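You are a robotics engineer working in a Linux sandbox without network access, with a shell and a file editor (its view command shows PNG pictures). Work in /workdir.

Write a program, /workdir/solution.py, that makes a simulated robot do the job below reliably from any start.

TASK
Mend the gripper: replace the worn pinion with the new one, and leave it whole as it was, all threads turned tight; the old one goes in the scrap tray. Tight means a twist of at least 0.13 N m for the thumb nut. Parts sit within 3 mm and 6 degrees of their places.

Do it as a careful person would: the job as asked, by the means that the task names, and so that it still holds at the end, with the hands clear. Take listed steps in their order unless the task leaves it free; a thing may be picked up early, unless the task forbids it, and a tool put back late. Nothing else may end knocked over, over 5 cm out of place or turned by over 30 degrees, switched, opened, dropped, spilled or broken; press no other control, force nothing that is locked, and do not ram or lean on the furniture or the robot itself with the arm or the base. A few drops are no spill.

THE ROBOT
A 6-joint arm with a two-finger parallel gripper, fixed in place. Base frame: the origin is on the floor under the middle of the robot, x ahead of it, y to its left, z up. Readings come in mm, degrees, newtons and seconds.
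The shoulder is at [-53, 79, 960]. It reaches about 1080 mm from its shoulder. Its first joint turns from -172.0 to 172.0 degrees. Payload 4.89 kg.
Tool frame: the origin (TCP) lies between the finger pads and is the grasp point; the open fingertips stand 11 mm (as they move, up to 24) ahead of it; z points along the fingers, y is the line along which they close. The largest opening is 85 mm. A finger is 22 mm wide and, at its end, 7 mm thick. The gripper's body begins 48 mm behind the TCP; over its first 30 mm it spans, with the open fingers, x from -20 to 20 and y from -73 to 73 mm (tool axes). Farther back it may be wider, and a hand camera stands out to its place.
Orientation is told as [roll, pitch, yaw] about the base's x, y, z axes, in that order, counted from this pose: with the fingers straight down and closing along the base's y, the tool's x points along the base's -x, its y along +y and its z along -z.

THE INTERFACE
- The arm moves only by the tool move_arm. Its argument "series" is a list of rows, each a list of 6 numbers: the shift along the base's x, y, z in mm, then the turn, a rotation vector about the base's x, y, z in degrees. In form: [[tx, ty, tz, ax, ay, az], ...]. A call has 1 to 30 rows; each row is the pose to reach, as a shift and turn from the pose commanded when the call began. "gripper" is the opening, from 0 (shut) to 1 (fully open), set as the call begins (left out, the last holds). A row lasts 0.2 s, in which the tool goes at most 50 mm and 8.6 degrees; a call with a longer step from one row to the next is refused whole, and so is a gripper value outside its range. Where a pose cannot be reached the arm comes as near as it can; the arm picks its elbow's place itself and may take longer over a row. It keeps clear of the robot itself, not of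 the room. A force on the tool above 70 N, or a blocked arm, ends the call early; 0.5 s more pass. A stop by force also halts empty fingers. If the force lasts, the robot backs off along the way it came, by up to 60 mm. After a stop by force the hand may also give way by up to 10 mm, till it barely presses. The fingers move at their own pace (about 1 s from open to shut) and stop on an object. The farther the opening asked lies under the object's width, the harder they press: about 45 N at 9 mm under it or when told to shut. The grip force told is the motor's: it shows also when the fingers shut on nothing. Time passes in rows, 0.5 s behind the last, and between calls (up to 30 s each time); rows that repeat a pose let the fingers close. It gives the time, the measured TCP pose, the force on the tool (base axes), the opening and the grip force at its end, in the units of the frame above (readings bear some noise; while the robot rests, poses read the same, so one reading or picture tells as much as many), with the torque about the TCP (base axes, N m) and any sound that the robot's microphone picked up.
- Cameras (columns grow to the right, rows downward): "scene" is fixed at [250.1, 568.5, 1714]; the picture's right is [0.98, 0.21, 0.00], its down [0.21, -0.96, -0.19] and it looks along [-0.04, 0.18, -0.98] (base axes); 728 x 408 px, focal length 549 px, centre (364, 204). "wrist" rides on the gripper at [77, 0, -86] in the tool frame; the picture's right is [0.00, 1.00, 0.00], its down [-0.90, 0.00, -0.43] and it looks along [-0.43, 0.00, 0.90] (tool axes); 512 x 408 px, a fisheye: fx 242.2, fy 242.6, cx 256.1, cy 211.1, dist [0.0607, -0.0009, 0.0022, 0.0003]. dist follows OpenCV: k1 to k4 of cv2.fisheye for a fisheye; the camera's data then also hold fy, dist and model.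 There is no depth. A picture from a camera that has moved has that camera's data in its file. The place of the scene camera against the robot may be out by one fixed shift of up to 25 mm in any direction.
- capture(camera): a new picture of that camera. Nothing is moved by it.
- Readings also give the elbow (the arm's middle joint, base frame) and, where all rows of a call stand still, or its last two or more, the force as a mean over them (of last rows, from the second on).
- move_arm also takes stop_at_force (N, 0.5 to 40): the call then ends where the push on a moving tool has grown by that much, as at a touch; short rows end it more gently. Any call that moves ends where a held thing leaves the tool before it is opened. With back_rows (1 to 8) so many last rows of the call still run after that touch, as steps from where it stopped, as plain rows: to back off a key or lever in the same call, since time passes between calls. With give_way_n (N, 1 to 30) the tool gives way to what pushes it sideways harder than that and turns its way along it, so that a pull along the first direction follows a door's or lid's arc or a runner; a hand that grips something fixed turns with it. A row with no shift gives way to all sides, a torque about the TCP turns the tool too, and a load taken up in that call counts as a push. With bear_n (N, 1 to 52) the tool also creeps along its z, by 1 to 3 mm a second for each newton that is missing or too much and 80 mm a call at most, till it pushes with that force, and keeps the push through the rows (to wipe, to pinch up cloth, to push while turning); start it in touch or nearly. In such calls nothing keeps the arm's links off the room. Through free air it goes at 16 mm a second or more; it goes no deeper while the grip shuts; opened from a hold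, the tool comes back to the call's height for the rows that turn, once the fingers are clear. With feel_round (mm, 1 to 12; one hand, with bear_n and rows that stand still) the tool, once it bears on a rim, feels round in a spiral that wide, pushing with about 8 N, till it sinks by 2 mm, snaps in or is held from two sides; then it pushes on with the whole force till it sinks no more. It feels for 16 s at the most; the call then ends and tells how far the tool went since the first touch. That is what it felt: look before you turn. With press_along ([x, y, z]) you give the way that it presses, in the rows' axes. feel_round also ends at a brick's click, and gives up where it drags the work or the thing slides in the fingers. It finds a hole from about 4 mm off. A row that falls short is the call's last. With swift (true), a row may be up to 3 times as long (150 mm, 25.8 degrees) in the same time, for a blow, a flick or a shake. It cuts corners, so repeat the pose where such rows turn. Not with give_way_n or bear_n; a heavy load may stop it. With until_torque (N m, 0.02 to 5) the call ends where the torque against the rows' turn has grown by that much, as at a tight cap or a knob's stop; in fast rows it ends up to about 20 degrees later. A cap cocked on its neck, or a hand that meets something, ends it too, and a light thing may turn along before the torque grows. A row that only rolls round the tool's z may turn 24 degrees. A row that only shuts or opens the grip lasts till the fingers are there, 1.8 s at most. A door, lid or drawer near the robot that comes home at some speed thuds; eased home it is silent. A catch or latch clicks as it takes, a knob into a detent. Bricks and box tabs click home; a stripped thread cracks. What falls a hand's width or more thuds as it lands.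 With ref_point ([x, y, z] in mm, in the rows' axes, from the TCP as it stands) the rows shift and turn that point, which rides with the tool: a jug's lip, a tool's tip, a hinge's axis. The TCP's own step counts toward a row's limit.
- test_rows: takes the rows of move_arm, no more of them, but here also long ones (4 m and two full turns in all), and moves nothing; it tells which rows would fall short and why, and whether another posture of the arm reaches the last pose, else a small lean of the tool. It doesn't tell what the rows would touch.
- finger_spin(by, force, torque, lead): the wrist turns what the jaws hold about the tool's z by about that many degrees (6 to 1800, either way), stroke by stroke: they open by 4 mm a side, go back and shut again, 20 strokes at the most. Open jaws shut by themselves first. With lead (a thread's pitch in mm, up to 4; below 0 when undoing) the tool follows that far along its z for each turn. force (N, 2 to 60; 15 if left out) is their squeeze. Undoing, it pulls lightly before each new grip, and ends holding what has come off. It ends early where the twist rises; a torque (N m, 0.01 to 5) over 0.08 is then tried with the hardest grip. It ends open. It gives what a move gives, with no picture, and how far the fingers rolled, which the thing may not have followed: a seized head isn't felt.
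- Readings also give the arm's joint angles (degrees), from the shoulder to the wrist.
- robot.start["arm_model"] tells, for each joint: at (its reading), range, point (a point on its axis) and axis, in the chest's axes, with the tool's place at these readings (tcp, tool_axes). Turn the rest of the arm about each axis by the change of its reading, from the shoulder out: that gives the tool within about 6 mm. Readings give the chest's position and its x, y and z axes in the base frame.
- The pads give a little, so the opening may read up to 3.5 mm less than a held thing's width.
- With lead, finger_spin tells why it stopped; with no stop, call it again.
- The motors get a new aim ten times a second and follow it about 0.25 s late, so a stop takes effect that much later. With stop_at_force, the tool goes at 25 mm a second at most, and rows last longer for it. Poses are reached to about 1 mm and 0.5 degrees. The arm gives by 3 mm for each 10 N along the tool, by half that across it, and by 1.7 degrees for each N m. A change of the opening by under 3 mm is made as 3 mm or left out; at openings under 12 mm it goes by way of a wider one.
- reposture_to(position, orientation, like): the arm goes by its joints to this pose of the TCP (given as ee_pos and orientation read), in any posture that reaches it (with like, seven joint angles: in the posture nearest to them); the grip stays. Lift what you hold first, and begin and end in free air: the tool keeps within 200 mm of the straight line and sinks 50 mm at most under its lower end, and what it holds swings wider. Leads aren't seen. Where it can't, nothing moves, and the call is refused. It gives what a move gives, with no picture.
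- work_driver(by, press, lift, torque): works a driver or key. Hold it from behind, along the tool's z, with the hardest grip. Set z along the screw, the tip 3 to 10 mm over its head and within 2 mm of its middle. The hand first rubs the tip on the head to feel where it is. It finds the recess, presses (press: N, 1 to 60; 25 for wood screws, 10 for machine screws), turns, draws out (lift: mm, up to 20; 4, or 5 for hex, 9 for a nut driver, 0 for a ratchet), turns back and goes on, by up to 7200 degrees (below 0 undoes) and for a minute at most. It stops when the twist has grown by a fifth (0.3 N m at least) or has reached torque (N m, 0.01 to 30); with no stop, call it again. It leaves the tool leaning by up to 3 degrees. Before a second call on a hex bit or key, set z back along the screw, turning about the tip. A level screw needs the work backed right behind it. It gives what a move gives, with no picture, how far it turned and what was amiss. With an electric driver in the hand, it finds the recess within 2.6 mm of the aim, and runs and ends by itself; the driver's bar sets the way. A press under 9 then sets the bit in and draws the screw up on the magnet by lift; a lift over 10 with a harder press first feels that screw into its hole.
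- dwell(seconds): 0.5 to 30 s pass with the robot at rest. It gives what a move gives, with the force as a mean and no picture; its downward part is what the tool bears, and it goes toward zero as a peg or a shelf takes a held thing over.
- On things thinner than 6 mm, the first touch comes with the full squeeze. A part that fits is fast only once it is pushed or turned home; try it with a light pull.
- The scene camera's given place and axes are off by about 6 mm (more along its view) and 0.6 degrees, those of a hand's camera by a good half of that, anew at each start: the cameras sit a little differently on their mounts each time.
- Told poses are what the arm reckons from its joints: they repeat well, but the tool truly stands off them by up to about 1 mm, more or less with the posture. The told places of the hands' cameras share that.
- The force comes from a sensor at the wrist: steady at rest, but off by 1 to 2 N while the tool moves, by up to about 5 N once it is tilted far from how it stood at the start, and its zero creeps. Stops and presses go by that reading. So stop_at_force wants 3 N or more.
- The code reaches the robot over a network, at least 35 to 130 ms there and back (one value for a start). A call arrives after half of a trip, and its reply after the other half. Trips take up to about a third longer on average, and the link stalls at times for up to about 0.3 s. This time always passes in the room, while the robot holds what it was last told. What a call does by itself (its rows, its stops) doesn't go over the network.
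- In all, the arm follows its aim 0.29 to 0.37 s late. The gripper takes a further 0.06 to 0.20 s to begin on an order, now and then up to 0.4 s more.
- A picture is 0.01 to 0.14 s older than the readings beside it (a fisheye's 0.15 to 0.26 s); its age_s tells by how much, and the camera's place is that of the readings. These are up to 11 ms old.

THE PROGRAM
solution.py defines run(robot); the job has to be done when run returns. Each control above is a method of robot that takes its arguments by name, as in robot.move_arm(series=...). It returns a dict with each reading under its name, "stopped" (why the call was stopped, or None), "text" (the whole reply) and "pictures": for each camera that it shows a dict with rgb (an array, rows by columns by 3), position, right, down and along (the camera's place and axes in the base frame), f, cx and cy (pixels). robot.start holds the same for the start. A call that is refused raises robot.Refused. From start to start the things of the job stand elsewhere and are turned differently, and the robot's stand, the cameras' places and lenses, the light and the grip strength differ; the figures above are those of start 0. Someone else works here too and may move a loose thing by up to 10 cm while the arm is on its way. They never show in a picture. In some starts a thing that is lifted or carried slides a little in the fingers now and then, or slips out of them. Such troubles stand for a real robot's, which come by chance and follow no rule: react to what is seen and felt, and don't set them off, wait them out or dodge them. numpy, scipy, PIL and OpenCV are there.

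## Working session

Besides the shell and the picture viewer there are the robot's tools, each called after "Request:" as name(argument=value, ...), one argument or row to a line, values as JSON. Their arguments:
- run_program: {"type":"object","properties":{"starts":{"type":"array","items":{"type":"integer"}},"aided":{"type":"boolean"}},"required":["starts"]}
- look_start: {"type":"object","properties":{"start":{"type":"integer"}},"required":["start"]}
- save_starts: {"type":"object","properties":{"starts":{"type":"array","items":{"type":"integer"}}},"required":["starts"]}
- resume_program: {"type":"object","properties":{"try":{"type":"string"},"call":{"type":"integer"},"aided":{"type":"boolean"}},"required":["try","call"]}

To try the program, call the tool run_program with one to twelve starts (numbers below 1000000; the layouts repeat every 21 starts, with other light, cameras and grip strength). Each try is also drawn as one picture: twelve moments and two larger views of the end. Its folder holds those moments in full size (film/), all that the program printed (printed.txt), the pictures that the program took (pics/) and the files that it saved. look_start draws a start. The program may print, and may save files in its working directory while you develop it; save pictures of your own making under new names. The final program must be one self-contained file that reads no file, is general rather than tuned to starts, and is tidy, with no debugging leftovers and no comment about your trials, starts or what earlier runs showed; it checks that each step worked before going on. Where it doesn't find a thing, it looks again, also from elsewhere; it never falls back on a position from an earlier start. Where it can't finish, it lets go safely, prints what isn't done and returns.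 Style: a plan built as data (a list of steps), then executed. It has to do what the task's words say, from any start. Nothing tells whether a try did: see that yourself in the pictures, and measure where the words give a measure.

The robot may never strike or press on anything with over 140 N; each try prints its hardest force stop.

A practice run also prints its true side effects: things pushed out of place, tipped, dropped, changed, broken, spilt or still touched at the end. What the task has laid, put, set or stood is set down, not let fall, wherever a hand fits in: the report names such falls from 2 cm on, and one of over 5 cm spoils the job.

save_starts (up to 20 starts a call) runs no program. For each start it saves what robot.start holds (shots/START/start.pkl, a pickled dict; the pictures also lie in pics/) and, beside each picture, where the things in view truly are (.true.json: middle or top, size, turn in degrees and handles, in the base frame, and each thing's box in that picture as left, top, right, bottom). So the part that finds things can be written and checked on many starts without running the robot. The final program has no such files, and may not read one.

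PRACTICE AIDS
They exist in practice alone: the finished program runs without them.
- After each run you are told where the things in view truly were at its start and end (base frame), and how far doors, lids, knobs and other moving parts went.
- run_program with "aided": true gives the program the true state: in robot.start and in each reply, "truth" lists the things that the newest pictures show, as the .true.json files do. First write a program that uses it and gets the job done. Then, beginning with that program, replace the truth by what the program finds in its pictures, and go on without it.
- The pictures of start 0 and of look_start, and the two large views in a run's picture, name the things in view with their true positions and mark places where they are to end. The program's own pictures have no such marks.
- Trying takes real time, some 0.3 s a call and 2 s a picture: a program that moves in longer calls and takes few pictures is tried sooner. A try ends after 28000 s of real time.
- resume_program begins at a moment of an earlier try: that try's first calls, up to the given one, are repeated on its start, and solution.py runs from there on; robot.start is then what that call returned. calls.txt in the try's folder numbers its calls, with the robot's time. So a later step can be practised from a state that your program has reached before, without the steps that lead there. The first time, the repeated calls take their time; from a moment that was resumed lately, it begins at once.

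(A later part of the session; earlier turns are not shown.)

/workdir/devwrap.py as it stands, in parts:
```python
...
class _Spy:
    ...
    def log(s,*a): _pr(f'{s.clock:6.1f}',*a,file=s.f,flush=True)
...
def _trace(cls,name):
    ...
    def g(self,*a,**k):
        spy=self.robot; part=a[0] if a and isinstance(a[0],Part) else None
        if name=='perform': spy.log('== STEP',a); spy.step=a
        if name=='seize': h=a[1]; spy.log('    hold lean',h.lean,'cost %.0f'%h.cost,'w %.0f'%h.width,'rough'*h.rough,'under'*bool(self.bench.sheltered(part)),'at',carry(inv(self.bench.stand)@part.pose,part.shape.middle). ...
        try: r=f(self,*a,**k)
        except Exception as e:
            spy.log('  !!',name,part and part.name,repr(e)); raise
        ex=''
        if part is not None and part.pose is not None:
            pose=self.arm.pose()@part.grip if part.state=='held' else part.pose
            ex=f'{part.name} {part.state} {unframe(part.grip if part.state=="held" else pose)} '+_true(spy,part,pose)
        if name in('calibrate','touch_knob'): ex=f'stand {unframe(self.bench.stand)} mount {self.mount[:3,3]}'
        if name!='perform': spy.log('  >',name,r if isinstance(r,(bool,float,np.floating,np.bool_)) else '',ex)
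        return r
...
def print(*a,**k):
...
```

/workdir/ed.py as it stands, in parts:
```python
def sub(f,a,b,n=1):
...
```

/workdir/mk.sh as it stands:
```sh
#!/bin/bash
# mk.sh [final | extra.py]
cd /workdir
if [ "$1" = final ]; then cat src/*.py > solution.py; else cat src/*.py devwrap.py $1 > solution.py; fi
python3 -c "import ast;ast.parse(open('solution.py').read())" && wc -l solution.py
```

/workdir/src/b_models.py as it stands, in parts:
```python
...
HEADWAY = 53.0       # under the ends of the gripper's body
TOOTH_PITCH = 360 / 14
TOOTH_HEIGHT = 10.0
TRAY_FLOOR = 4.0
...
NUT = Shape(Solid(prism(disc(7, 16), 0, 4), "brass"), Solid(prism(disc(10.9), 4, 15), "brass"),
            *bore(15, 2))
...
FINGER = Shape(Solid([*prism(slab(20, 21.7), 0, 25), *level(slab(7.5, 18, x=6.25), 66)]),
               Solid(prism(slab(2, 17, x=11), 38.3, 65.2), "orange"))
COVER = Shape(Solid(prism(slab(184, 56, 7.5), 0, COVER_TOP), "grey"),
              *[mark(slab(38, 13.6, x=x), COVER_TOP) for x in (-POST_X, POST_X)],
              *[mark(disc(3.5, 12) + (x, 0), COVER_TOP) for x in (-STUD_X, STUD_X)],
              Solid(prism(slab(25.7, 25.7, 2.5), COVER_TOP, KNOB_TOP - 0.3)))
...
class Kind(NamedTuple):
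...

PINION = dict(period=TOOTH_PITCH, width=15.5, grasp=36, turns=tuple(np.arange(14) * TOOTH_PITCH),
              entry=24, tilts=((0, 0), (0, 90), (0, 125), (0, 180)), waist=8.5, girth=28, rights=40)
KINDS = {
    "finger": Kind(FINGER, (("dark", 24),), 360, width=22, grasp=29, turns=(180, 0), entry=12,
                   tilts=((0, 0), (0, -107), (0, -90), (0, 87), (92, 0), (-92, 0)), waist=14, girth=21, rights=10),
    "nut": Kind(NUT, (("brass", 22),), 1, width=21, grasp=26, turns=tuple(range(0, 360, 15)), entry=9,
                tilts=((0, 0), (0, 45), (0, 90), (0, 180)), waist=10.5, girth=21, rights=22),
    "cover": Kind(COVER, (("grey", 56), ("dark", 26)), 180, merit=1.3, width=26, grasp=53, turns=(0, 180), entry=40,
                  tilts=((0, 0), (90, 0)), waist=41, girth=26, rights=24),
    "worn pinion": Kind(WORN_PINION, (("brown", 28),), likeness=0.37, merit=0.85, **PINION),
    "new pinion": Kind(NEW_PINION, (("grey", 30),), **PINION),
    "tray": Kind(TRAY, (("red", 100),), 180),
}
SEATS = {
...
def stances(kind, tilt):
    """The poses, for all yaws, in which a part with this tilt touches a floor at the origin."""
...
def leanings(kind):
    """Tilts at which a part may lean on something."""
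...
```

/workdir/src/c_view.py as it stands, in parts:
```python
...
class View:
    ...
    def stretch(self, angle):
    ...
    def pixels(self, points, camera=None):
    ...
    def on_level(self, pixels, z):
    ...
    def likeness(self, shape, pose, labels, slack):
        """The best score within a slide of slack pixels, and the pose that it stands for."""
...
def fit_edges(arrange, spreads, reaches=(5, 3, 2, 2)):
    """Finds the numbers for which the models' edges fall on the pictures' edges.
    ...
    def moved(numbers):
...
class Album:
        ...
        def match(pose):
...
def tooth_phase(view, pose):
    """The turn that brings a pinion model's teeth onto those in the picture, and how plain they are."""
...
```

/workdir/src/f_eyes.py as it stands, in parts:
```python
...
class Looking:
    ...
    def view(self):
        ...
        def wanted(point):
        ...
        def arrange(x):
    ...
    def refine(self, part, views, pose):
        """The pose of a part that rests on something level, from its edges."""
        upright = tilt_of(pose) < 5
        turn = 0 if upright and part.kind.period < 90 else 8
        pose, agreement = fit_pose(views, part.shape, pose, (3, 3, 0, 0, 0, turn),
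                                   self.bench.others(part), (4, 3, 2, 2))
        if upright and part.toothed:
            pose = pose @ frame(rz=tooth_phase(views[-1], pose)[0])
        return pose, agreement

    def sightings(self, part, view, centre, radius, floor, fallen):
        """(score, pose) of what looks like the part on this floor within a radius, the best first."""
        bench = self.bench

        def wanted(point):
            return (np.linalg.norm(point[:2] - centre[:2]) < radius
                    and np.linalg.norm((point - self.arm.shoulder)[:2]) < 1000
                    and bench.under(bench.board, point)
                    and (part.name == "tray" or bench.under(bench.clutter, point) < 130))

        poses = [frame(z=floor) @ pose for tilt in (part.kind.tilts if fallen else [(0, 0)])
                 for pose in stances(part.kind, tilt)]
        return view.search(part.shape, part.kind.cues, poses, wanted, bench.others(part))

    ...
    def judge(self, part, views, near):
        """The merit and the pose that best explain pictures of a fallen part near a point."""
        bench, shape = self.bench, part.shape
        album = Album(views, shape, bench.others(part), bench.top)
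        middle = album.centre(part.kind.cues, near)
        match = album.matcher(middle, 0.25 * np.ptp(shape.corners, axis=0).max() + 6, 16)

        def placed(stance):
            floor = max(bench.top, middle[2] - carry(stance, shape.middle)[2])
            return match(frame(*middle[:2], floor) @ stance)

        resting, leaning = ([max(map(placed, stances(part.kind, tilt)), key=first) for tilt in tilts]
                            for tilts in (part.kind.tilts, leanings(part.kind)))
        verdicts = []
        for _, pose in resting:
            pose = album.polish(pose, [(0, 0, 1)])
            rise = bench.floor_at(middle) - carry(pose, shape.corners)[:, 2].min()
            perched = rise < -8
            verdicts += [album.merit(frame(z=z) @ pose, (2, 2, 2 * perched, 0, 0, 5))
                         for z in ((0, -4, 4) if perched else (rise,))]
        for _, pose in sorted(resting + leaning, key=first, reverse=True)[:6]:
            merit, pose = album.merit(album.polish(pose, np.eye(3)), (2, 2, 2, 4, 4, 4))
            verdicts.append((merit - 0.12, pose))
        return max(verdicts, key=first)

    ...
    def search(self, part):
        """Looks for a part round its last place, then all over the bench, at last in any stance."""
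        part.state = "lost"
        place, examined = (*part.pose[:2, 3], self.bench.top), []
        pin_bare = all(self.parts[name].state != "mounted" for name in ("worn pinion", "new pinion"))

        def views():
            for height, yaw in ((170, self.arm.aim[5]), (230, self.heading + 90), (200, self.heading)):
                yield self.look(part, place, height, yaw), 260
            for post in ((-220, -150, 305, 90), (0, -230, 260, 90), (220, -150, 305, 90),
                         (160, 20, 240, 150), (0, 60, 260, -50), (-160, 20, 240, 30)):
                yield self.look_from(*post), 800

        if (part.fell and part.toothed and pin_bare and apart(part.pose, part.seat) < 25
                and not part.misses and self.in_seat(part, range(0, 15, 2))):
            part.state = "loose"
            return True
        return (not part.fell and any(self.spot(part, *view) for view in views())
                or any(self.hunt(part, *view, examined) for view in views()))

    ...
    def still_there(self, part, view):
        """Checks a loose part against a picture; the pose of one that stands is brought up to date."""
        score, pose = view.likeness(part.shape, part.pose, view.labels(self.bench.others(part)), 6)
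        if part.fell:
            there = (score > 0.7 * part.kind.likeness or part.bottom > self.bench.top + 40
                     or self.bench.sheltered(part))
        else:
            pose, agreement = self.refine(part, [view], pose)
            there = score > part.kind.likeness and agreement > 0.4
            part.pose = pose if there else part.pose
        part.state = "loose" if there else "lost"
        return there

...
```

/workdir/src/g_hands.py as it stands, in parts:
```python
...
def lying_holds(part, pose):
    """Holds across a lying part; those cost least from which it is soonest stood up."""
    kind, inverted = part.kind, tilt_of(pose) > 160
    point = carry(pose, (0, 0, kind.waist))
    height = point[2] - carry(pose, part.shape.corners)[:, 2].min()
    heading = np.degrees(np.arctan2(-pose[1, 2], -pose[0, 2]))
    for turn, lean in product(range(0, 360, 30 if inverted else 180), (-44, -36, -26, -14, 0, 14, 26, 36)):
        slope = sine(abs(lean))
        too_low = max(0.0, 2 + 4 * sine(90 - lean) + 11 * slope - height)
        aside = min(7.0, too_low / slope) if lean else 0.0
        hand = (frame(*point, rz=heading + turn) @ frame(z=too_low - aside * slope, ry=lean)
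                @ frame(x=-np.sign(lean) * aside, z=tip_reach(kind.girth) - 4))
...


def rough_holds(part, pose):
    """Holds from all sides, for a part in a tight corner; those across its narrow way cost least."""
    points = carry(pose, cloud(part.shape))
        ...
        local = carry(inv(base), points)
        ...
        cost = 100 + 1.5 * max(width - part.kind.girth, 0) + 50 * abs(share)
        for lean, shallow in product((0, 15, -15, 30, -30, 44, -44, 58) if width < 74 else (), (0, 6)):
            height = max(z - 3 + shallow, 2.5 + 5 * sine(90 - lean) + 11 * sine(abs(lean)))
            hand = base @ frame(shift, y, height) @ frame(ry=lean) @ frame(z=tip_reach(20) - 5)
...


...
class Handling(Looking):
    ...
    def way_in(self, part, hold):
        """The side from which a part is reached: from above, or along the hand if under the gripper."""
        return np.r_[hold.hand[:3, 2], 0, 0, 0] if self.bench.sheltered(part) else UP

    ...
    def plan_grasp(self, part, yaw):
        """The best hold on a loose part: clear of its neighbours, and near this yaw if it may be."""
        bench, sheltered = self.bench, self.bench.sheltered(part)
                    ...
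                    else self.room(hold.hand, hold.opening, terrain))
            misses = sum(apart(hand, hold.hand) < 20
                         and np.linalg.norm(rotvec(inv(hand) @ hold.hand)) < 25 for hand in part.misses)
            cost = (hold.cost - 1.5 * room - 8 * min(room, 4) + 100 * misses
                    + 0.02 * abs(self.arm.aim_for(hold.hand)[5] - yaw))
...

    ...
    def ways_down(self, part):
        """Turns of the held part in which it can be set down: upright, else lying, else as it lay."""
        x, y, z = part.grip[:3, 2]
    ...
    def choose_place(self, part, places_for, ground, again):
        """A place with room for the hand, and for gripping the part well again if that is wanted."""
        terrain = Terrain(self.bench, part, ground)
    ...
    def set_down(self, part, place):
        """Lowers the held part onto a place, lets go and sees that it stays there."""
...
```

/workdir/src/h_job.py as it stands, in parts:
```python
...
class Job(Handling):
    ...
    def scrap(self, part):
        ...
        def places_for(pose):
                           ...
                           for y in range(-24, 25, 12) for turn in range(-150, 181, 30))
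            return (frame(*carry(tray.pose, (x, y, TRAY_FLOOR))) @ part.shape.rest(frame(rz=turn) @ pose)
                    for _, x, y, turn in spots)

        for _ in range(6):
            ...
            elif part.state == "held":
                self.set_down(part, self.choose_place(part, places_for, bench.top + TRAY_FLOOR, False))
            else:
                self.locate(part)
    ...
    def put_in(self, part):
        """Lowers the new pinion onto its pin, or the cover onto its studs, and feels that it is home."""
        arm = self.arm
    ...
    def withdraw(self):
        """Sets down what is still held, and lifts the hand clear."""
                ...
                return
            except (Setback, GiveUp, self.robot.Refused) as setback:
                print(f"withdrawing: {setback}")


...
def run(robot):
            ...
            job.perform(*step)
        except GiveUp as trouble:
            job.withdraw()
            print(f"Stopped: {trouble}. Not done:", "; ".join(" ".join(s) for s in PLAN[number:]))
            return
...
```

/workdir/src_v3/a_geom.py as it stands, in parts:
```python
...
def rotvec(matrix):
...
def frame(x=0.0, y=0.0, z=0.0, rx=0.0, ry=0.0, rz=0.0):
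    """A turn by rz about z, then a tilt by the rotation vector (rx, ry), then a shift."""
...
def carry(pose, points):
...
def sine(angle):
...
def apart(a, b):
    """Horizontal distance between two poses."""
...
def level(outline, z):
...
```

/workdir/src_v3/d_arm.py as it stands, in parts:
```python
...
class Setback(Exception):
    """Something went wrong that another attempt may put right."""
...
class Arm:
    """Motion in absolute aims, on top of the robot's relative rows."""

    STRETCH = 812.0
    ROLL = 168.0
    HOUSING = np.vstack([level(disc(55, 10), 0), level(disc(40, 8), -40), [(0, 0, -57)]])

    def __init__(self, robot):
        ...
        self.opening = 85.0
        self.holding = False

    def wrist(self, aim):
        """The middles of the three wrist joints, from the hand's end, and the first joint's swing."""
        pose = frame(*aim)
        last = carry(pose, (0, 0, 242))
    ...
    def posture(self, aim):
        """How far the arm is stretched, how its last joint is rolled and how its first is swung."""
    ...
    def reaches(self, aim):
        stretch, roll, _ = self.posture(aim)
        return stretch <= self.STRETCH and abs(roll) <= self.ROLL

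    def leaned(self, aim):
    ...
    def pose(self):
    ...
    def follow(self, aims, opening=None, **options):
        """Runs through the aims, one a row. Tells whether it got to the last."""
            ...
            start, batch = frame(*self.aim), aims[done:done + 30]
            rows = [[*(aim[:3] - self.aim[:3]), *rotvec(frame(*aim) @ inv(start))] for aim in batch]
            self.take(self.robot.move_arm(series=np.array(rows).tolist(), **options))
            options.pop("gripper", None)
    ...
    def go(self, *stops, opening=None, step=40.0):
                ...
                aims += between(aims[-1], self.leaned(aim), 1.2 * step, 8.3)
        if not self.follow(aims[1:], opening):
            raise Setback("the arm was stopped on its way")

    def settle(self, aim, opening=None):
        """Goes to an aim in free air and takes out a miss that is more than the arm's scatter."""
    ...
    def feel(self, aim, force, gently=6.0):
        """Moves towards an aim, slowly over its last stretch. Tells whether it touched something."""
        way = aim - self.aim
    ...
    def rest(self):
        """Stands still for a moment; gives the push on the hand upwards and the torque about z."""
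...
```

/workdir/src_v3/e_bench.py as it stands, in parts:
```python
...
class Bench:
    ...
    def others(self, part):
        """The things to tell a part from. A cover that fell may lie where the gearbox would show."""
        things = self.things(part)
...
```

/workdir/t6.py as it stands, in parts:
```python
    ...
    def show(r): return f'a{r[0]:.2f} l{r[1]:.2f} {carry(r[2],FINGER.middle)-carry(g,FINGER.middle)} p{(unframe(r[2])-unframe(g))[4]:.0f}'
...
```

View /workdir/runs/026_start57/film.png

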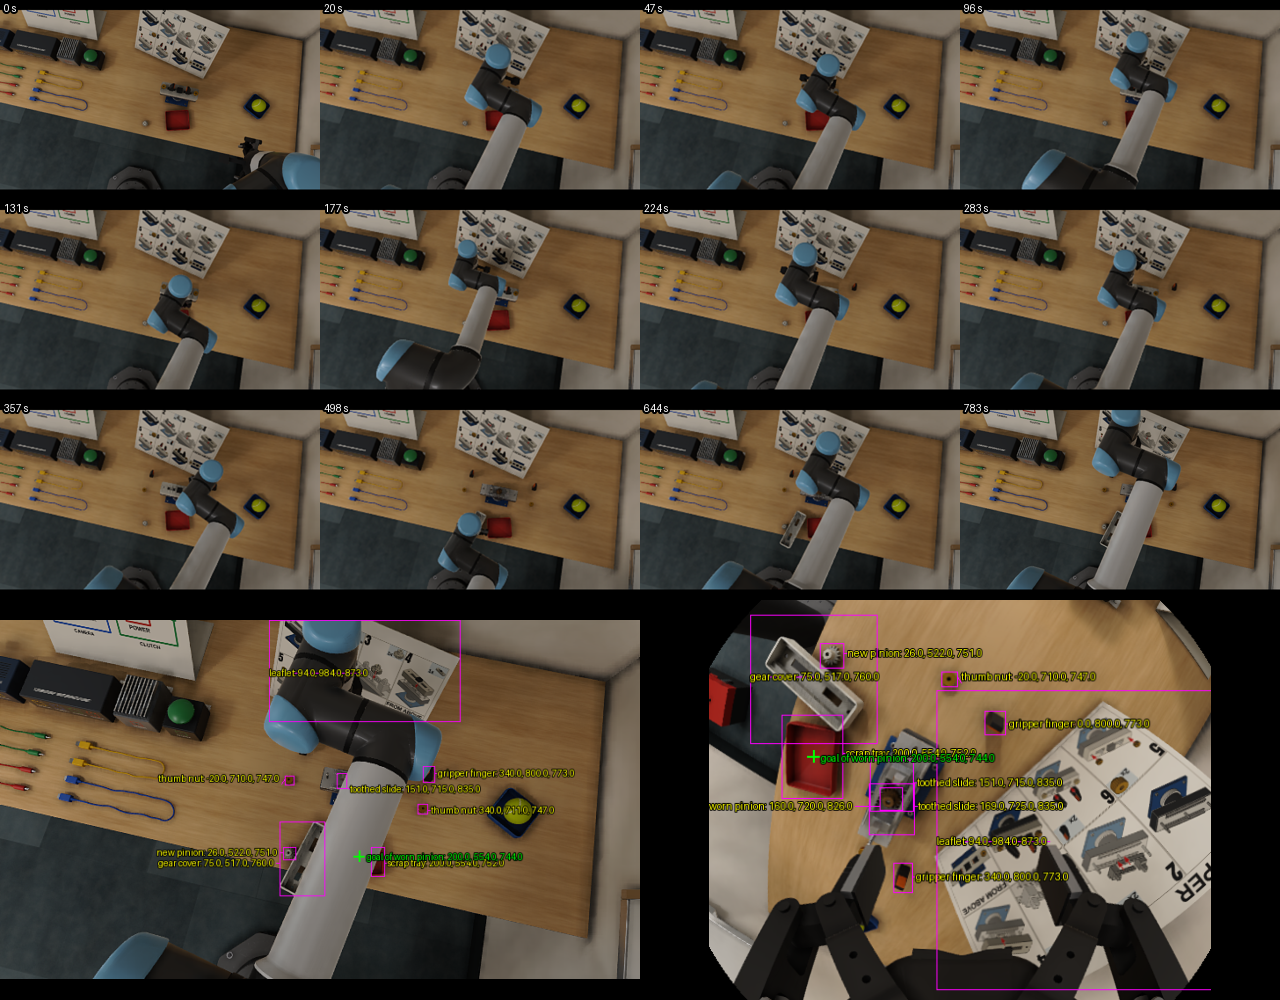

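```bash
cd /workdir; cp -r src src_v4; cat ed.py; cat src/c_view.py; awk 'length>100{print FILENAME":"FNR": "length}' src/*.py
```

```text
def sub(f,a,b,n=1):
    f='/workdir/src/'+f if not f.startswith('/') and '/' not in f and f[1]=='_' else f
    s=open(f).read(); assert s.count(a)>=1,(f,a); assert n==0 or s.count(a)==1,('many',f,a); open(f,'w').write(s.replace(a,b))


# ---------------------------------------------------------------- pictures

COLOURS = ("other", "wood", "dark", "dim", "grey", "brass", "brown", "orange", "red", "blue")
LOOKS_LIKE = {("dark", "dim"): 0.85, ("grey", "dim"): 0.7, ("brown", "dark"): 0.6,
              ("brown", "other"): 0.6, ("brown", "red"): 0.4}
# How well a pixel's label (column) speaks for a colour (row). The labels are the colours, the
# same again where a known thing accounts for them, and one for what is hidden.
PLAIN = np.array([[LOOKS_LIKE.get((a, b), a == b) for b in COLOURS] for a in COLOURS], np.float32)
EVIDENCE = np.c_[PLAIN, 0.3 * PLAIN, np.full(len(COLOURS), 0.25, np.float32)]


def name_colours(rgb):
    """Each pixel's index in COLOURS, judged against the bench's wood to cancel the lighting."""
    logs = np.log(cv2.GaussianBlur(rgb, (0, 0), 0.7) + 6)
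    tones = np.dstack([logs.mean(2), logs[..., 0] - logs[..., 1], logs[..., 1] - logs[..., 2]])
    lit = tones[tones[..., 0] > 3.8]
    counts, reds, yellows = np.histogram2d(lit[:, 1], lit[:, 2], (30, 40), ((0, 0.6), (0.15, 0.95)))
    counts = ndimage.gaussian_filter(counts, 1.5)
    peaks = np.argwhere((counts == ndimage.maximum_filter(counts, 5)) & (counts >= counts.max() / 8))
    i, j = peaks[peaks[:, 1].argmax()]
    wood = lit[(np.abs(lit[:, 1] - reds[i]) < 0.08) & (np.abs(lit[:, 2] - yellows[j]) < 0.1)]
    light, red, yellow = np.moveaxis(tones - (np.median(wood, 0) if len(wood) else 0), 2, 0)
    neutral = (red + yellow < -0.25) & (red > -0.33)
    rules = (("orange", (red > 0.4) & (yellow > 0.12)), ("red", red > 0.4),
             ("blue", (red < -0.33) & (yellow < -0.55) & (light > -1.9)),
             ("brass", (red > -0.05) & (yellow > 0.42)),
             ("brown", (red > 0.1) & (yellow > 0.08) & (light < -0.4)),
             ("grey", neutral & (light > -0.45)), ("dim", neutral & (light > -0.95)),
             ("dark", (light < -1.15) | (red + yellow < -0.25) & (light <= -0.9)),
             ("wood", (np.abs(red) < 0.12) & (np.abs(yellow) < 0.2)))
    return np.select([test for _, test in rules], [COLOURS.index(name) for name, _ in rules])


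def blobs(colour, width, labels):
    """How much each pixel looks like the middle of a blob of this colour and about this width."""
    field = (EVIDENCE[COLOURS.index(colour)][labels] > 0.65).astype(np.float32)
    blur = max(1.5, 0.3 * width)
    return cv2.GaussianBlur(field, (0, 0), blur) - cv2.GaussianBlur(field, (0, 0), 2.5 * blur)


class View:
    """A picture with its lens, the pose of its camera and, for the wrist's, that of the hand."""

    def __init__(self, picture, hand=None, opening=0.0):
        self.rgb = np.asarray(picture["rgb"], np.float32)
        self.colours = name_colours(self.rgb)
        self.size = np.array(self.rgb.shape[1::-1])
        self.focal = np.array([picture["f"], picture.get("fy", picture["f"])])
        self.centre = np.array([picture["cx"], picture["cy"]])
        self.bend = picture["dist"] if picture.get("model") == "fisheye" else None
        u, _, vt = np.linalg.svd(np.array([picture[k] for k in ("right", "down", "along")]).T)
        self.camera = frame(*picture["position"])
        self.camera[:3, :3] = u @ vt
        self.hand = hand
        self.blockers = [] if hand is None else [(hand_shape(round(opening), False), hand)]

    def from_hand(self):
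        """The same picture, with the hand's frame in place of the base's."""
        view = copy(self)
        view.camera, view.hand = inv(self.hand) @ self.camera, frame()
        view.blockers = [(self.blockers[0][0], frame())]
        return view

    def stretch(self, angle):
        return np.polyval([*self.bend[::-1], 1.0], angle ** 2)

    def pixels(self, points, camera=None):
        local = carry(inv(self.camera if camera is None else camera), points)
        flat, depth = local[..., :2], local[..., 2:]
        if self.bend is None:
            return self.centre + self.focal * flat / np.maximum(depth, 1.0)
        radius = np.linalg.norm(flat, axis=-1, keepdims=True) + 1e-9
        angle = np.minimum(np.arctan2(radius, depth), 1.6)
        return self.centre + self.focal * flat / radius * angle * self.stretch(angle)

    def rays(self, pixels):
        flat = (np.asarray(pixels, float) - self.centre) / self.focal
        radius = np.linalg.norm(flat, axis=-1, keepdims=True) + 1e-9
        angle = np.arctan(radius)
        if self.bend is not None:
            for _ in range(8):
                angle = radius / self.stretch(angle)
        local = np.concatenate([flat / radius * np.sin(angle), np.cos(angle)], -1)
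        return local @ self.camera[:3, :3].T

    def on_level(self, pixels, z):
        rays, eye = self.rays(pixels), self.camera[:3, 3]
        return eye + rays * (z - eye[2]) / np.minimum(rays[..., 2:], -1e-3)

    def inside(self, pixels, margin=0.0):
        within = np.all((pixels >= margin) & (pixels <= self.size - 1 - margin), axis=-1)
        if self.bend is not None:
            within &= np.linalg.norm(pixels - self.centre, axis=-1) < 1.1 * self.focal[0] - margin
        return within

    def paint(self, shape, pose, corner=(0, 0), size=None):
        """The shape's colours as this camera would see them, within a window."""
        width, height = self.size if size is None else size
        canvas = np.zeros((height, width), np.uint8)
        eye = carry(inv(pose), self.camera[:3, 3])
        middles = np.array([s.middle for s in shape.solids])
        behind = np.triu([s.hides(middles, eye, -0.01) for s in shape.solids], 1).any(0)
        for k in np.argsort(np.where(behind, -1, 1) * np.arange(len(middles))):
            solid = shape.solids[k]
            points = np.vstack([solid.corners, solid.edges[::8, 0]])
            pixels = np.round((self.pixels(carry(pose, points)) - corner) * 8)
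            cv2.fillConvexPoly(canvas, cv2.convexHull(pixels.astype(np.int32)),
                               COLOURS.index(solid.colour), shift=3)
        return canvas

    def clear(self, others=()):
        """The pixels that show neither the hand nor the given (shape, pose) pairs."""
        taken = ~self.inside(lattice(*map(np.arange, self.size)).swapaxes(0, 1), 1)
        for shape, pose in (*self.blockers, *others):
            taken |= self.paint(shape, pose) > 0
        return ~ndimage.binary_dilation(taken, iterations=2)

    def labels(self, others=()):
        """Each pixel's column in EVIDENCE, where these (shape, pose) pairs are known."""
        known = np.zeros(self.colours.shape, bool)
        for shape, pose in others:
            canvas = self.paint(shape, pose)
            for index in {COLOURS.index(solid.colour) for solid in shape.solids}:
                near = cv2.dilate((canvas == index).astype(np.uint8), np.ones((5, 5))) > 0
                known |= near & (PLAIN[index][self.colours] > 0.65)
        return np.where(self.clear(), self.colours + len(COLOURS) * known, -1)

    def scores(self, shape, pose, labels, slack):
        """How well the shape's picture fits the labels, for each slide by up to slack pixels."""
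        scores = np.zeros((2 * slack + 1,) * 2)
        pixels = self.pixels(carry(pose, shape.corners))
        rim = max(2, int(0.12 * np.ptp(pixels, axis=0).min()))
        corner = np.floor(pixels.min(0)).astype(int) - 2 * rim
        size = np.ceil(pixels.max(0)).astype(int) + 2 * rim - corner
        if size.max() > 600 or not self.inside(pixels.mean(0)):
            return scores
        canvas = self.paint(shape, pose, corner, size)
        ring = ndimage.binary_dilation(canvas > 0, iterations=rim) & (canvas == 0)
        columns, rows = (np.arange(c - slack, c + s + slack) for c, s in zip(corner, size))
        window = np.ix_(rows.clip(0, self.size[1] - 1), columns.clip(0, self.size[0] - 1))
        areas = np.bincount(canvas.ravel())[1:]
        shares = areas ** 0.7 / max((areas ** 0.7).sum(), 1)
        for index in np.flatnonzero(areas) + 1:
            share = shares[index - 1]
            stencil = share * ((canvas == index) / areas[index - 1] - ring / ring.sum())
            scores += cv2.matchTemplate(EVIDENCE[index][labels[window]], stencil.astype(np.float32),
                                        cv2.TM_CCORR)
        return scores

    def likeness(self, shape, pose, labels, slack):
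        """The best score within a slide of slack pixels, and the pose that it stands for."""
        scores = self.scores(shape, pose, labels, slack)
        shift = np.array(np.unravel_index(scores.argmax(), scores.shape))[::-1] - slack
        middle = carry(pose, shape.middle)
        moved = self.on_level(self.pixels(middle) + shift, middle[2])
        return scores.max(), frame(*(moved - middle)) @ pose

    def scale(self, point):
        """Pixels to a millimetre at this point."""
        return self.focal[0] / np.linalg.norm(self.camera[:3, 3] - point)

    def sample(self, image, points):
        """The image's values where these points show."""
        pixels = np.round(self.pixels(points)).astype(int).clip(0, self.size - 1)
        return image[pixels[..., 1], pixels[..., 0]]

    def search(self, shape, cues, stances, wanted, others=()):
        """Looks for the shape at blobs of the cues' (colour, width) where wanted(point) holds.

        stances are its possible poses at x = y = 0. Returns (score, pose) pairs, the best first.
        """
        labels = self.labels(others)
        middles = [carry(stance, shape.middle) for stance in stances]
        height = middles[0][2]
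        scale = self.focal[0] / (self.camera[2, 3] - height)
        slack = int(0.5 * np.ptp(shape.corners, axis=0).max() * scale) + 2
        found = []
        for colour, width in cues:
            field = blobs(colour, width * scale, labels)
            highest = ndimage.maximum_filter(field, int(max(6, 1.2 * width * scale)))
            peaks = np.argwhere((field == highest) & (field > 0.04))
            peaks = peaks[np.argsort(-field[tuple(peaks.T)]), ::-1]
            for peak in [p for p in peaks if wanted(self.on_level(p, height))][:5]:
                tries = [self.likeness(shape, frame(*self.on_level(peak, middle[2]) - middle) @ stance,
                                       labels, slack) for stance, middle in zip(stances, middles)]
                tries.sort(key=first, reverse=True)
                found.append(max((self.likeness(shape, pose, labels, 4) for _, pose in tries[:4]),
                                 key=first))
        return sorted((pair for pair in found if wanted(pair[1][:3, 3])), key=first, reverse=True)

    def find_edges(self, shape, pose, camera, blockers, reach):
        """Pairs each visible edge sample with the nearest strong edge of the picture."""
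        eye = camera[:3, 3]
        shown = shape.outline(carry(inv(pose), eye))
        points = carry(pose, shape.edges[shown, 0])
        pixels = self.pixels(points, camera)
        runs = self.pixels(points + 0.1 * shape.edges[shown, 1] @ pose[:3, :3].T, camera) - pixels
        scale = np.linalg.norm(runs, axis=1) + 1e-9
        keep = self.inside(pixels, reach + 2)
        for other, place in (*self.blockers, *blockers):
            keep &= ~other.hides(carry(inv(place), points), carry(inv(place), eye), 1.0)
        if not keep.any():
            return np.zeros((0, 3)), np.zeros((0, 2)), np.zeros((0, 2)), np.zeros(0)
        shown, pixels, scale = shown[keep], pixels[keep], scale[keep]
        runs = runs[keep] / scale[:, None]
        normals = runs[:, ::-1] * [1, -1]
        outward = pixels - self.pixels(carry(pose, shape.edges[shown, 4]), camera)
        normals[np.einsum("ij,ij->i", normals, outward) < 0] *= -1
        offsets = np.arange(-reach - 1, reach + 1.01, 0.5)
        line = pixels[:, None] + offsets[:, None] * normals[:, None]
        profile = sum(cv2.remap(self.rgb, (line + k * runs[:, None]).astype(np.float32), None,
                                cv2.INTER_CUBIC) for k in (-0.7, 0.0, 0.7)) / 3
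        change = profile[:, 2:] - profile[:, :-2]
        slope = np.linalg.norm(change, axis=2) * ~(shape.dark[shown, None] & (change.sum(2) < 0))
        left, mid, right = slope[:, :-2], slope[:, 1:-1], slope[:, 2:]
        offsets = offsets[2:-2]
        merit = np.sqrt(mid) * (mid >= left) * (mid > right) * np.exp(-(offsets / reach) ** 2)
        best = np.arange(len(merit)), merit.argmax(1)
        left, mid, right = left[best], mid[best], right[best]
        shift = offsets[best[1]] + 0.25 * (right - left) / np.maximum(2 * mid - left - right, 1e-3)
        weights = (shape.weights[shown] * (merit[best] > 0) * mid ** 2 / (mid ** 2 + 15 ** 2)
                   * np.minimum(scale * 10, 1.0))
        shift = np.where(weights > 0, shift, 0.0)
        return shape.edges[shown, 0], pixels + shift[:, None] * normals, normals, weights


def fit_edges(arrange, spreads, reaches=(5, 3, 2, 2)):
    """Finds the numbers for which the models' edges fall on the pictures' edges.

    arrange(numbers) lists (view, camera, shape, pose, blockers); spreads tells how far each number
    is expected from zero. Returns the numbers and the share of the edges that agree.
    """
    spreads = np.asarray(spreads, float)
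    free = np.flatnonzero(spreads)
    numbers = np.zeros(len(spreads))

    def misses(values, pairs):
        return np.concatenate([
            np.einsum("ij,ij->i", view.pixels(carry(pose, points), camera) - found, normals)
            for (view, camera, _, pose, _), (points, found, normals, _)
            in zip(arrange(values), pairs)])

    for reach in reaches:
        pairs = [view.find_edges(shape, pose, camera, blockers, reach)
                 for view, camera, shape, pose, blockers in arrange(numbers)]
        weights = np.concatenate([pair[3] for pair in pairs])
        miss = misses(numbers, pairs)
        slopes = np.array([(misses(numbers + 0.01 * np.eye(len(numbers))[k], pairs) - miss) / 0.01
                           for k in free]).T
        step = np.zeros(len(free))
        for _ in range(6):
            trust = weights / (1 + ((miss + slopes @ step) / (0.25 * reach)) ** 2)
            prior = spreads[free] ** -2.0
            step = -np.linalg.solve(slopes.T * trust @ slopes + np.diag(prior),
                                    slopes.T * trust @ miss + prior * numbers[free])
        numbers[free] += step
    agree = (np.abs(miss + slopes @ step) < 0.8) & (weights > 0.05)
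    return numbers, agree.sum() / max(len(agree), 20 * len(pairs))


def fit_pose(views, shape, pose, spreads, others=(), reaches=(5, 3, 2, 2)):
    """Refines a pose: shifts along the base's axes and turns about the shape's middle."""
    middle = frame(*carry(pose, shape.middle))

    def moved(numbers):
        return middle @ frame(*numbers) @ inv(middle) @ pose

    numbers, agreement = fit_edges(
        lambda x: [(view, view.camera, shape, moved(x), others) for view in views], spreads, reaches)
    return moved(numbers), agreement


class Album:
    """Pictures of one part from several sides, for telling how it lies on or over a floor."""

    def __init__(self, views, shape, others, floor):
        self.views, self.shape, self.others, self.floor = views, shape, others, floor
        self.pages = [(view, view.labels(others)) for view in views]

    def centre(self, cues, near):
        """The point in space, near a guess, at which all the pictures show the cues' colours."""
        steps = np.arange(-66, 67, 4)
        points = lattice(near[0] + steps, near[1] + steps, self.floor + 76 + steps).reshape(-1, 3)
        total = sum(view.sample(blobs(colour, width * view.scale(near), labels), points)
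                    for view, labels in self.pages for colour, width in cues)
        return points[total.argmax()]

    def matcher(self, middle, across, up):
        """A function that shifts a pose near this point to its best score, and gives both."""
        steps = np.linspace(-across, across, min(2 * int(across), 36) + 1)
        shifts = lattice(steps, steps, np.arange(-up, up + 1, 2)).reshape(-1, 3)
        slides = [np.round(view.pixels(middle + shifts) - view.pixels(middle)).astype(int)
                  for view in self.views]
        slack = np.abs(slides).max()

        def match(pose):
            total = sum(view.scores(self.shape, pose, labels, slack)[tuple((slide + slack).T[::-1])]
                        for (view, labels), slide in zip(self.pages, slides))
            total[carry(pose, self.shape.corners)[:, 2].min() + shifts[:, 2] < self.floor - 3] = -9
            return total.max() / len(self.views), frame(*shifts[total.argmax()]) @ pose

        return match

    def polish(self, pose, axes):
        """Turns a pose about these axes, and shifts it, for as long as its score grows."""
        match = self.matcher(carry(pose, self.shape.middle), 4, 4)
        score, pose = match(pose)
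        for angle in (14, 10, 7, 4):
            for axis in axes:
                middle = frame(*carry(pose, self.shape.middle))
                tries = [match(middle @ frame(0, 0, 0, *np.multiply(axis, turn)) @ inv(middle) @ pose)
                         for turn in (angle, -angle)]
                score, pose = max((score, pose), *tries, key=first)
        return pose

    def merit(self, pose, spreads):
        """Fits a pose to the edges; gives their agreement plus its score, and the pose."""
        pose, agreement = fit_pose(self.views, self.shape, pose, spreads, self.others, (4, 3, 2, 2))
        scores = [view.scores(self.shape, pose, labels, 1).max() for view, labels in self.pages]
        return agreement + np.mean(scores), pose


def tooth_phase(view, pose):
    """The turn that brings a pinion model's teeth onto those in the picture, and how plain they are."""
    angles = np.radians(np.arange(0, 360, 2.0))
    rings = np.array([np.c_[r * np.cos(angles), r * np.sin(angles), np.full(len(angles), TOOTH_HEIGHT - 1)]
                      for r in (12.5, 13.5, 14.5)])
    points, eye = carry(pose, rings), view.camera[:3, 3]
    shown = ~NEW_PINION.solids[1].hides(rings, carry(inv(pose), eye), 0.5)
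    for other, place in view.blockers:
        shown &= ~other.hides(carry(inv(place), points), carry(inv(place), eye), 1.0)
    blue = cv2.remap(view.rgb[..., 2], view.pixels(points).astype(np.float32), None, cv2.INTER_CUBIC)
    smooth = ndimage.gaussian_filter1d(np.array([blue * shown, shown], float), 8, mode="wrap")
    ripple = (blue - smooth[0] / np.maximum(smooth[1], 1e-3)) * shown
    wave = (ripple * np.exp(14j * (angles - np.pi / 2))).sum()
    return np.degrees(np.angle(wave)) / 14, abs(wave) / max(np.abs(ripple).sum(), 1e-3)
src/b_models.py:117: 115
src/b_models.py:118: 102
src/b_models.py:120: 116
src/c_view.py:21: 101
src/c_view.py:186: 103
src/c_view.py:271: 101
src/c_view.py:313: 102
src/c_view.py:326: 104
src/c_view.py:328: 107
src/c_view.py:334: 101
src/d_arm.py:55: 102
src/d_arm.py:150: 101
src/e_bench.py:63: 101
src/f_eyes.py:181: 102
src/f_eyes.py:218: 101
src/f_eyes.py:279: 101
src/f_eyes.py:282: 103
src/f_eyes.py:300: 103
src/g_hands.py:38: 107
src/g_hands.py:50: 101
src/g_hands.py:59: 103
src/g_hands.py:97: 104
src/g_hands.py:114: 101
src/g_hands.py:126: 104
src/g_hands.py:208: 102
src/g_hands.py:220: 101
src/h_job.py:86: 105
src/h_job.py:96: 103
src/h_job.py:105: 105
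```

```bash
cd /workdir; for d in runs/0{17,18,19,20,21,22,23,24,25,26}_*; do [ -f $d/log.txt ] || continue; python3 - $d <<'E'
import sys,re
d=sys.argv[1]; L=open(d+'/log.txt').read().split('\n'); inj=False; out=[]
for l in L:
    if 'INJECTED' in l: inj=True
    if 'PRINT' in l and 'slipped out' in l:
        if not inj: out.append(l.split('PRINT')[1].split(':')[0].strip())
        inj=False
if out: print(d,out)
E
done; ls -d runs/0{17,18,19,20,21,22,23,24,25,26}_* | wc -l; cat tmp/inj.py
```

```text
runs/024_start25 ['screw_on left nut']
runs/024_start31 ['unscrew right nut', 'unscrew right nut', 'screw_on right nut', 'screw_on right nut']
runs/024_start33 ['unscrew left nut']
runs/024_start39 ['screw_on left nut']
runs/025_start51 ['click_on right finger']
runs/026_start66 ['screw_on left nut']
70

# ---- injected drops
import random as _rnd
_P=float('__P__'); _WHO='__WHO__'.split(',')
_ga=_Spy.__getattr__
def _ga2(s,name):
    call=_ga(s,name)
    if name!='move_arm': return call
    def mv(**kw):
        j=s.job; rows=np.array(kw['series'])
        if 'rng' not in s.__dict__: s.rng=_rnd.Random(str(s.start['ee_pos'])+str(s.start['pictures']['wrist']['position'])+'__SEED__'); s.drops={}
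        if j.held and j.arm.holding and set(kw)=={'series'} and len(rows)>=4 and np.abs(rows[:,:3]).max()>14 and any(w in j.held.name for w in _WHO) and s.drops.get(s.step,0)<int('__N__'):
            loc=carry(inv(j.bench.stand),rows[:,:3]+j.arm.aim[:3]); near=(np.abs(loc[:,0])<135)&(np.abs(loc[:,1])<75)
            w=np.where(near,2.5,1.)*np.maximum(np.linalg.norm(np.diff(np.vstack([[0,0,0],rows[:,:3]]),axis=0),axis=1),6)
            if s.rng.random()<_P*w.sum()/600:
                k=min(max(1,s.rng.choices(range(len(rows)),w)[0]),len(rows)-1); s.drops[s.step]=s.drops.get(s.step,0)+1
                call(series=rows[:k].tolist())
                b=rows[k-1]; f=s.rng.choice([0,.3,.6,1]); rest=[[*(r[:2]-b[:2])*f,max(0,r[2]-b[2]),*rotvec(rot(r[3:])@rot(b[3:]).T)] for r in rows[k:k+2]]
                r=call(series=np.array(rest).tolist(),gripper=min(1,(s.last['grip_width']+16)/85))
                s.log('  ## INJECTED DROP',j.held.name,r['ee_pos'],carry(inv(j.bench.stand),r['ee_pos']).round())
                call(series=[[0,0,35,0,0,0],[0,0,60,0,0,0]]); return call(series=[[0.]*6],gripper=0.)
        return call(**kw)
    return mv
_Spy.__getattr__=_ga2
```

```bash
cd /workdir; cat > e12.py <<'E'
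from ed import sub
# --- arm
sub('d_arm.py','''    STRETCH = 812.0
    ROLL = 168.0
''','''    STRETCH = 812.0   # from the shoulder to the wrist, with the elbow still bent
    ROLL = 168.0      # of the last joint, either way
    BEND = 48.0       # of the hand towards the forearm's side, with room for the open jaws
''')
sub('d_arm.py','''        self.holding = False

    def wrist(self, aim):
        """The middles of the three wrist joints, from the hand's end, and the first joint's swing."""''','''        self.holding = False
        self.bumps = 0

    def wrist(self, aim):
        """The middles of the three wrist joints, the last first, and the first joint's swing."""''')
sub('d_arm.py','''        stretch, roll, _ = self.posture(aim)
        return stretch <= self.STRETCH and abs(roll) <= self.ROLL
''','''        stretch, roll, swing = self.posture(aim)
        bend = (frame(rz=-swing) @ frame(*aim))[1, 2]
        return stretch <= self.STRETCH and abs(roll) <= self.ROLL and bend <= sine(self.BEND)
''')
sub('d_arm.py','''        if not self.follow(aims[1:], opening):
            raise Setback("the arm was stopped on its way")
''','''        if not self.follow(aims[1:], opening):
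            self.bumps += 1
            raise (Setback if self.bumps < 4 else GiveUp)("the arm was stopped on its way")
''')
sub('d_arm.py','''"""Moves towards an aim, slowly over its last stretch. Tells whether it touched something."""''','''"""Moves towards an aim, slowly over its last stretch. Tells whether it touched."""''')
sub('d_arm.py','''            rows = [[*(aim[:3] - self.aim[:3]), *rotvec(frame(*aim) @ inv(start))] for aim in batch]
''','''            rows = [[*(aim - self.aim)[:3], *rotvec(frame(*aim) @ inv(start))] for aim in batch]
''')
# --- models
sub('b_models.py','''PINION = dict(period=TOOTH_PITCH, width=15.5, grasp=36, turns=tuple(np.arange(14) * TOOTH_PITCH),
              entry=24, tilts=((0, 0), (0, 90), (0, 125), (0, 180)), waist=8.5, girth=28, rights=40)
KINDS = {
    "finger": Kind(FINGER, (("dark", 24),), 360, width=22, grasp=29, turns=(180, 0), entry=12,
                   tilts=((0, 0), (0, -107), (0, -90), (0, 87), (92, 0), (-92, 0)), waist=14, girth=21, rights=10),
    "nut": Kind(NUT, (("brass", 22),), 1, width=21, grasp=26, turns=tuple(range(0, 360, 15)), entry=9,
                tilts=((0, 0), (0, 45), (0, 90), (0, 180)), waist=10.5, girth=21, rights=22),
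    "cover": Kind(COVER, (("grey", 56), ("dark", 26)), 180, merit=1.3, width=26, grasp=53, turns=(0, 180), entry=40,
                  tilts=((0, 0), (90, 0)), waist=41, girth=26, rights=24),
''','''PINION = dict(period=TOOTH_PITCH, width=15.5, grasp=36, turns=tuple(np.arange(14) * TOOTH_PITCH),
              entry=24, tilts=((0, 0), (0, 90), (0, 125), (0, 180)),
              waist=8.5, girth=28, rights=40)
KINDS = {
    "finger": Kind(FINGER, (("dark", 24),), 360, width=22, grasp=29, turns=(180, 0), entry=12,
                   tilts=((0, 0), (0, -107), (0, -90), (0, 87), (92, 0), (-92, 0)),
                   waist=14, girth=21, rights=10),
    "nut": Kind(NUT, (("brass", 22),), 1, width=21, grasp=26, turns=tuple(range(0, 360, 15)),
                entry=9, tilts=((0, 0), (0, 45), (0, 90), (0, 180)),
                waist=10.5, girth=21, rights=22),
    "cover": Kind(COVER, (("grey", 56), ("dark", 26)), 180, merit=1.3, width=26, grasp=53,
                  turns=(0, 180), entry=40, tilts=((0, 0), (90, 0)), waist=41, girth=26, rights=24),
''')
# --- view
sub('c_view.py','''    peaks = np.argwhere((counts == ndimage.maximum_filter(counts, 5)) & (counts >= counts.max() / 8))
''','''    peaks = np.argwhere((counts == ndimage.maximum_filter(counts, 5))
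                        & (counts >= counts.max() / 8))
''')
sub('c_view.py','''                tries = [self.likeness(shape, frame(*self.on_level(peak, middle[2]) - middle) @ stance,
                                       labels, slack) for stance, middle in zip(stances, middles)]
                tries.sort(key=first, reverse=True)
''','''                poses = [frame(*self.on_level(peak, middle[2]) - middle) @ stance
                         for stance, middle in zip(stances, middles)]
                tries = sorted((self.likeness(shape, pose, labels, slack) for pose in poses),
                               key=first, reverse=True)
''')
sub('c_view.py','''    numbers, agreement = fit_edges(
        lambda x: [(view, view.camera, shape, moved(x), others) for view in views], spreads, reaches)
''','''    def arrange(numbers):
        return [(view, view.camera, shape, moved(numbers), others) for view in views]

    numbers, agreement = fit_edges(arrange, spreads, reaches)
''')
sub('c_view.py','''                tries = [match(middle @ frame(0, 0, 0, *np.multiply(axis, turn)) @ inv(middle) @ pose)
                         for turn in (angle, -angle)]
''','''                turns = [frame(0, 0, 0, *np.multiply(axis, turn)) for turn in (angle, -angle)]
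                tries = [match(middle @ turn @ inv(middle) @ pose) for turn in turns]
''')
sub('c_view.py','''    """The turn that brings a pinion model's teeth onto those in the picture, and how plain they are."""
    angles = np.radians(np.arange(0, 360, 2.0))
    rings = np.array([np.c_[r * np.cos(angles), r * np.sin(angles), np.full(len(angles), TOOTH_HEIGHT - 1)]
                      for r in (12.5, 13.5, 14.5)])
''','''    """The turn that brings a pinion model's teeth onto those in the picture."""
    angles = np.radians(np.arange(0, 360, 2.0))
    rings = np.array([level(radius * np.c_[np.cos(angles), np.sin(angles)], TOOTH_HEIGHT - 1)
                      for radius in (12.5, 13.5, 14.5)])
''')
sub('c_view.py','''    blue = cv2.remap(view.rgb[..., 2], view.pixels(points).astype(np.float32), None, cv2.INTER_CUBIC)
''','''    pixels = view.pixels(points).astype(np.float32)
    blue = cv2.remap(view.rgb[..., 2], pixels, None, cv2.INTER_CUBIC)
''')
sub('c_view.py','''    wave = (ripple * np.exp(14j * (angles - np.pi / 2))).sum()
    return np.degrees(np.angle(wave)) / 14, abs(wave) / max(np.abs(ripple).sum(), 1e-3)
''','''    wave = (ripple * np.exp(1j * TEETH * (angles - np.pi / 2))).sum()
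    return np.degrees(np.angle(wave)) / TEETH
''')
sub('f_eyes.py','tooth_phase(views[-1], pose)[0]','tooth_phase(views[-1], pose)')
sub('b_models.py','TOOTH_PITCH = 360 / 14\n','TEETH = 14\nTOOTH_PITCH = 360 / TEETH\n')
sub('b_models.py','''PINION = dict(period=TOOTH_PITCH, width=15.5, grasp=36, turns=tuple(np.arange(14) * TOOTH_PITCH),
              entry=24, tilts''','''PINION = dict(period=TOOTH_PITCH, width=15.5, grasp=36, turns=tuple(np.arange(TEETH) * TOOTH_PITCH),
              entry=24, tilts''')
sub('e_bench.py','''"""The things to tell a part from. A cover that fell may lie where the gearbox would show."""''','''"""The things to tell a part from. A cover that fell may lie over the gearbox."""''')
sub('f_eyes.py','''"""(score, pose) of what looks like the part on this floor within a radius, the best first."""''','''"""(score, pose) of what looks like the part on a floor within a radius, the best first."""''')
sub('f_eyes.py','''        resting, leaning = ([max(map(placed, stances(part.kind, tilt)), key=first) for tilt in tilts]
                            for tilts in (part.kind.tilts, leanings(part.kind)))
''','''        def best(tilts):
            return [max(map(placed, stances(part.kind, tilt)), key=first) for tilt in tilts]

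        resting, leaning = best(part.kind.tilts), best(leanings(part.kind))
''')
sub('f_eyes.py','''"""Looks for a part round its last place, then all over the bench, at last in any stance."""
        part.state = "lost"
        place, examined = (*part.pose[:2, 3], self.bench.top), []
        pin_bare = all(self.parts[name].state != "mounted" for name in ("worn pinion", "new pinion"))

        def views():
            for height, yaw in ((170, self.arm.aim[5]), (230, self.heading + 90), (200, self.heading)):
''','''"""Looks for a part round its last place, then all over the bench, at last in any stance."""
        part.state = "lost"
        place, examined, heading = (*part.pose[:2, 3], self.bench.top), [], self.heading
        pin_bare = not any(p.toothed and p.state == "mounted" for p in self.parts.values())

        def views():
            for height, yaw in ((170, self.arm.aim[5]), (230, heading + 90), (200, heading)):
''')
sub('f_eyes.py','''"""Checks a loose part against a picture; the pose of one that stands is brought up to date."""''','''"""Checks a loose part against a picture, and updates the pose of one that stands."""''')
sub('g_hands.py','''    for turn, lean in product(range(0, 360, 30 if inverted else 180), (-44, -36, -26, -14, 0, 14, 26, 36)):
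''','''    turns = range(0, 360, 30 if inverted else 180)
    for turn, lean in product(turns, (-44, -36, -26, -14, 0, 14, 26, 36)):
''')
sub('g_hands.py','''"""Holds from all sides, for a part in a tight corner; those across its narrow way cost least."""''','''"""Holds from all sides, for a part in a tight corner; the narrowest cost least."""''')
sub('g_hands.py','''        for lean, shallow in product((0, 15, -15, 30, -30, 44, -44, 58) if width < 74 else (), (0, 6)):
''','''        leans = (0, 15, -15, 30, -30, 44, -44, 58) if width < 74 else ()
        for lean, shallow in product(leans, (0, 6)):
''')
sub('g_hands.py','''"""The side from which a part is reached: from above, or along the hand if under the gripper."""''','''"""The side a part is reached from: above, or along the hand if it is under the gripper."""''')
sub('g_hands.py','''"""The best hold on a loose part: clear of its neighbours, and near this yaw if it may be."""''','''"""The best hold on a loose part: clear of its neighbours, and if possible near a yaw."""''')
sub('g_hands.py','''            misses = sum(apart(hand, hold.hand) < 20
                         and np.linalg.norm(rotvec(inv(hand) @ hold.hand)) < 25 for hand in part.misses)
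''','''            misses = sum(np.linalg.norm(rotvec(inv(hand) @ hold.hand)) < 25
                         for hand in part.misses if apart(hand, hold.hand) < 20)
''')
sub('g_hands.py','''"""Turns of the held part in which it can be set down: upright, else lying, else as it lay."""''','''"""Turns in which the held part can be set down: upright, else lying, else as it lay."""''')
sub('g_hands.py','''"""A place with room for the hand, and for gripping the part well again if that is wanted."""''','''"""A place with room for the hand and, if that is wanted, for a good grip again."""''')
sub('h_job.py','''            return (frame(*carry(tray.pose, (x, y, TRAY_FLOOR))) @ part.shape.rest(frame(rz=turn) @ pose)
                    for _, x, y, turn in spots)
''','''            for _, x, y, turn in spots:
                stance = part.shape.rest(frame(rz=turn) @ pose)
                yield frame(*carry(tray.pose, (x, y, TRAY_FLOOR))) @ stance
''')
sub('h_job.py','''                self.set_down(part, self.choose_place(part, places_for, bench.top + TRAY_FLOOR, False))
''','''                floor = bench.top + TRAY_FLOOR
                self.set_down(part, self.choose_place(part, places_for, floor, again=False))
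''')
sub('h_job.py','''"""Lowers the new pinion onto its pin, or the cover onto its studs, and feels that it is home."""''','''"""Lowers the new pinion onto its pin, or the cover onto its studs, and feels it home."""''')
sub('h_job.py','''        except GiveUp as trouble:
            job.withdraw()
''','''        except Exception as trouble:
            job.withdraw()
''')
sub('h_job.py','''            except (Setback, GiveUp, self.robot.Refused) as setback:
                print(f"withdrawing: {setback}")
''','''            except Exception as trouble:
                print(f"withdrawing: {trouble}")
''')
E
python3 e12.py; awk 'length>100{print FILENAME":"FNR": "length}' src/*.py; python3 - <<'E'
exec(open('/workdir/dev.py').read())
a=Arm.__new__(Arm); a.shoulder=np.array([60.2,0,960.1])
aim=np.array([-57.8,865.8,845.41,16.31,-63.85,194.19])
for f in (1,.8,.75,.7,.5,-.9): print(f*66,a.reaches(aim*[1,1,1,f,f,1]),a.posture(aim*[1,1,1,f,f,1]))
E
```

```text
66 False (np.float64(766.448571738014), np.float64(-91.97101448687414), np.float64(103.46730735582145))
52.800000000000004 False (np.float64(763.2754164373616), np.float64(-94.37892167933659), np.float64(101.58900039601816))
49.5 False (np.float64(762.8302319145364), np.float64(-94.95798219742366), np.float64(101.00878590871267))
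46.199999999999996 True (np.float64(762.530865895299), np.float64(-95.53818914218697), np.float64(100.38798741678518))
33.0 True (np.float64(762.8260735781382), np.float64(-97.92980902845714), np.float64(97.54492223301291))
-59.4 False (np.float64(835.7843683415488), np.float64(-135.91628380158943), np.float64(76.42579181055252))
```

```bash
cd /workdir; python3 - <<'E'
from ed import sub
sub('/workdir/devwrap.py',"""            spy.log('  !!',name,part and part.name,repr(e)); raise""","""            spy.log('  !!',name,part and part.name,repr(e))
            if name=='perform' and not isinstance(e,(Setback,GiveUp)): print(_tb.format_exc()[-900:])
            raise""")
E
./mk.sh final
```

```text
1947 solution.py
```

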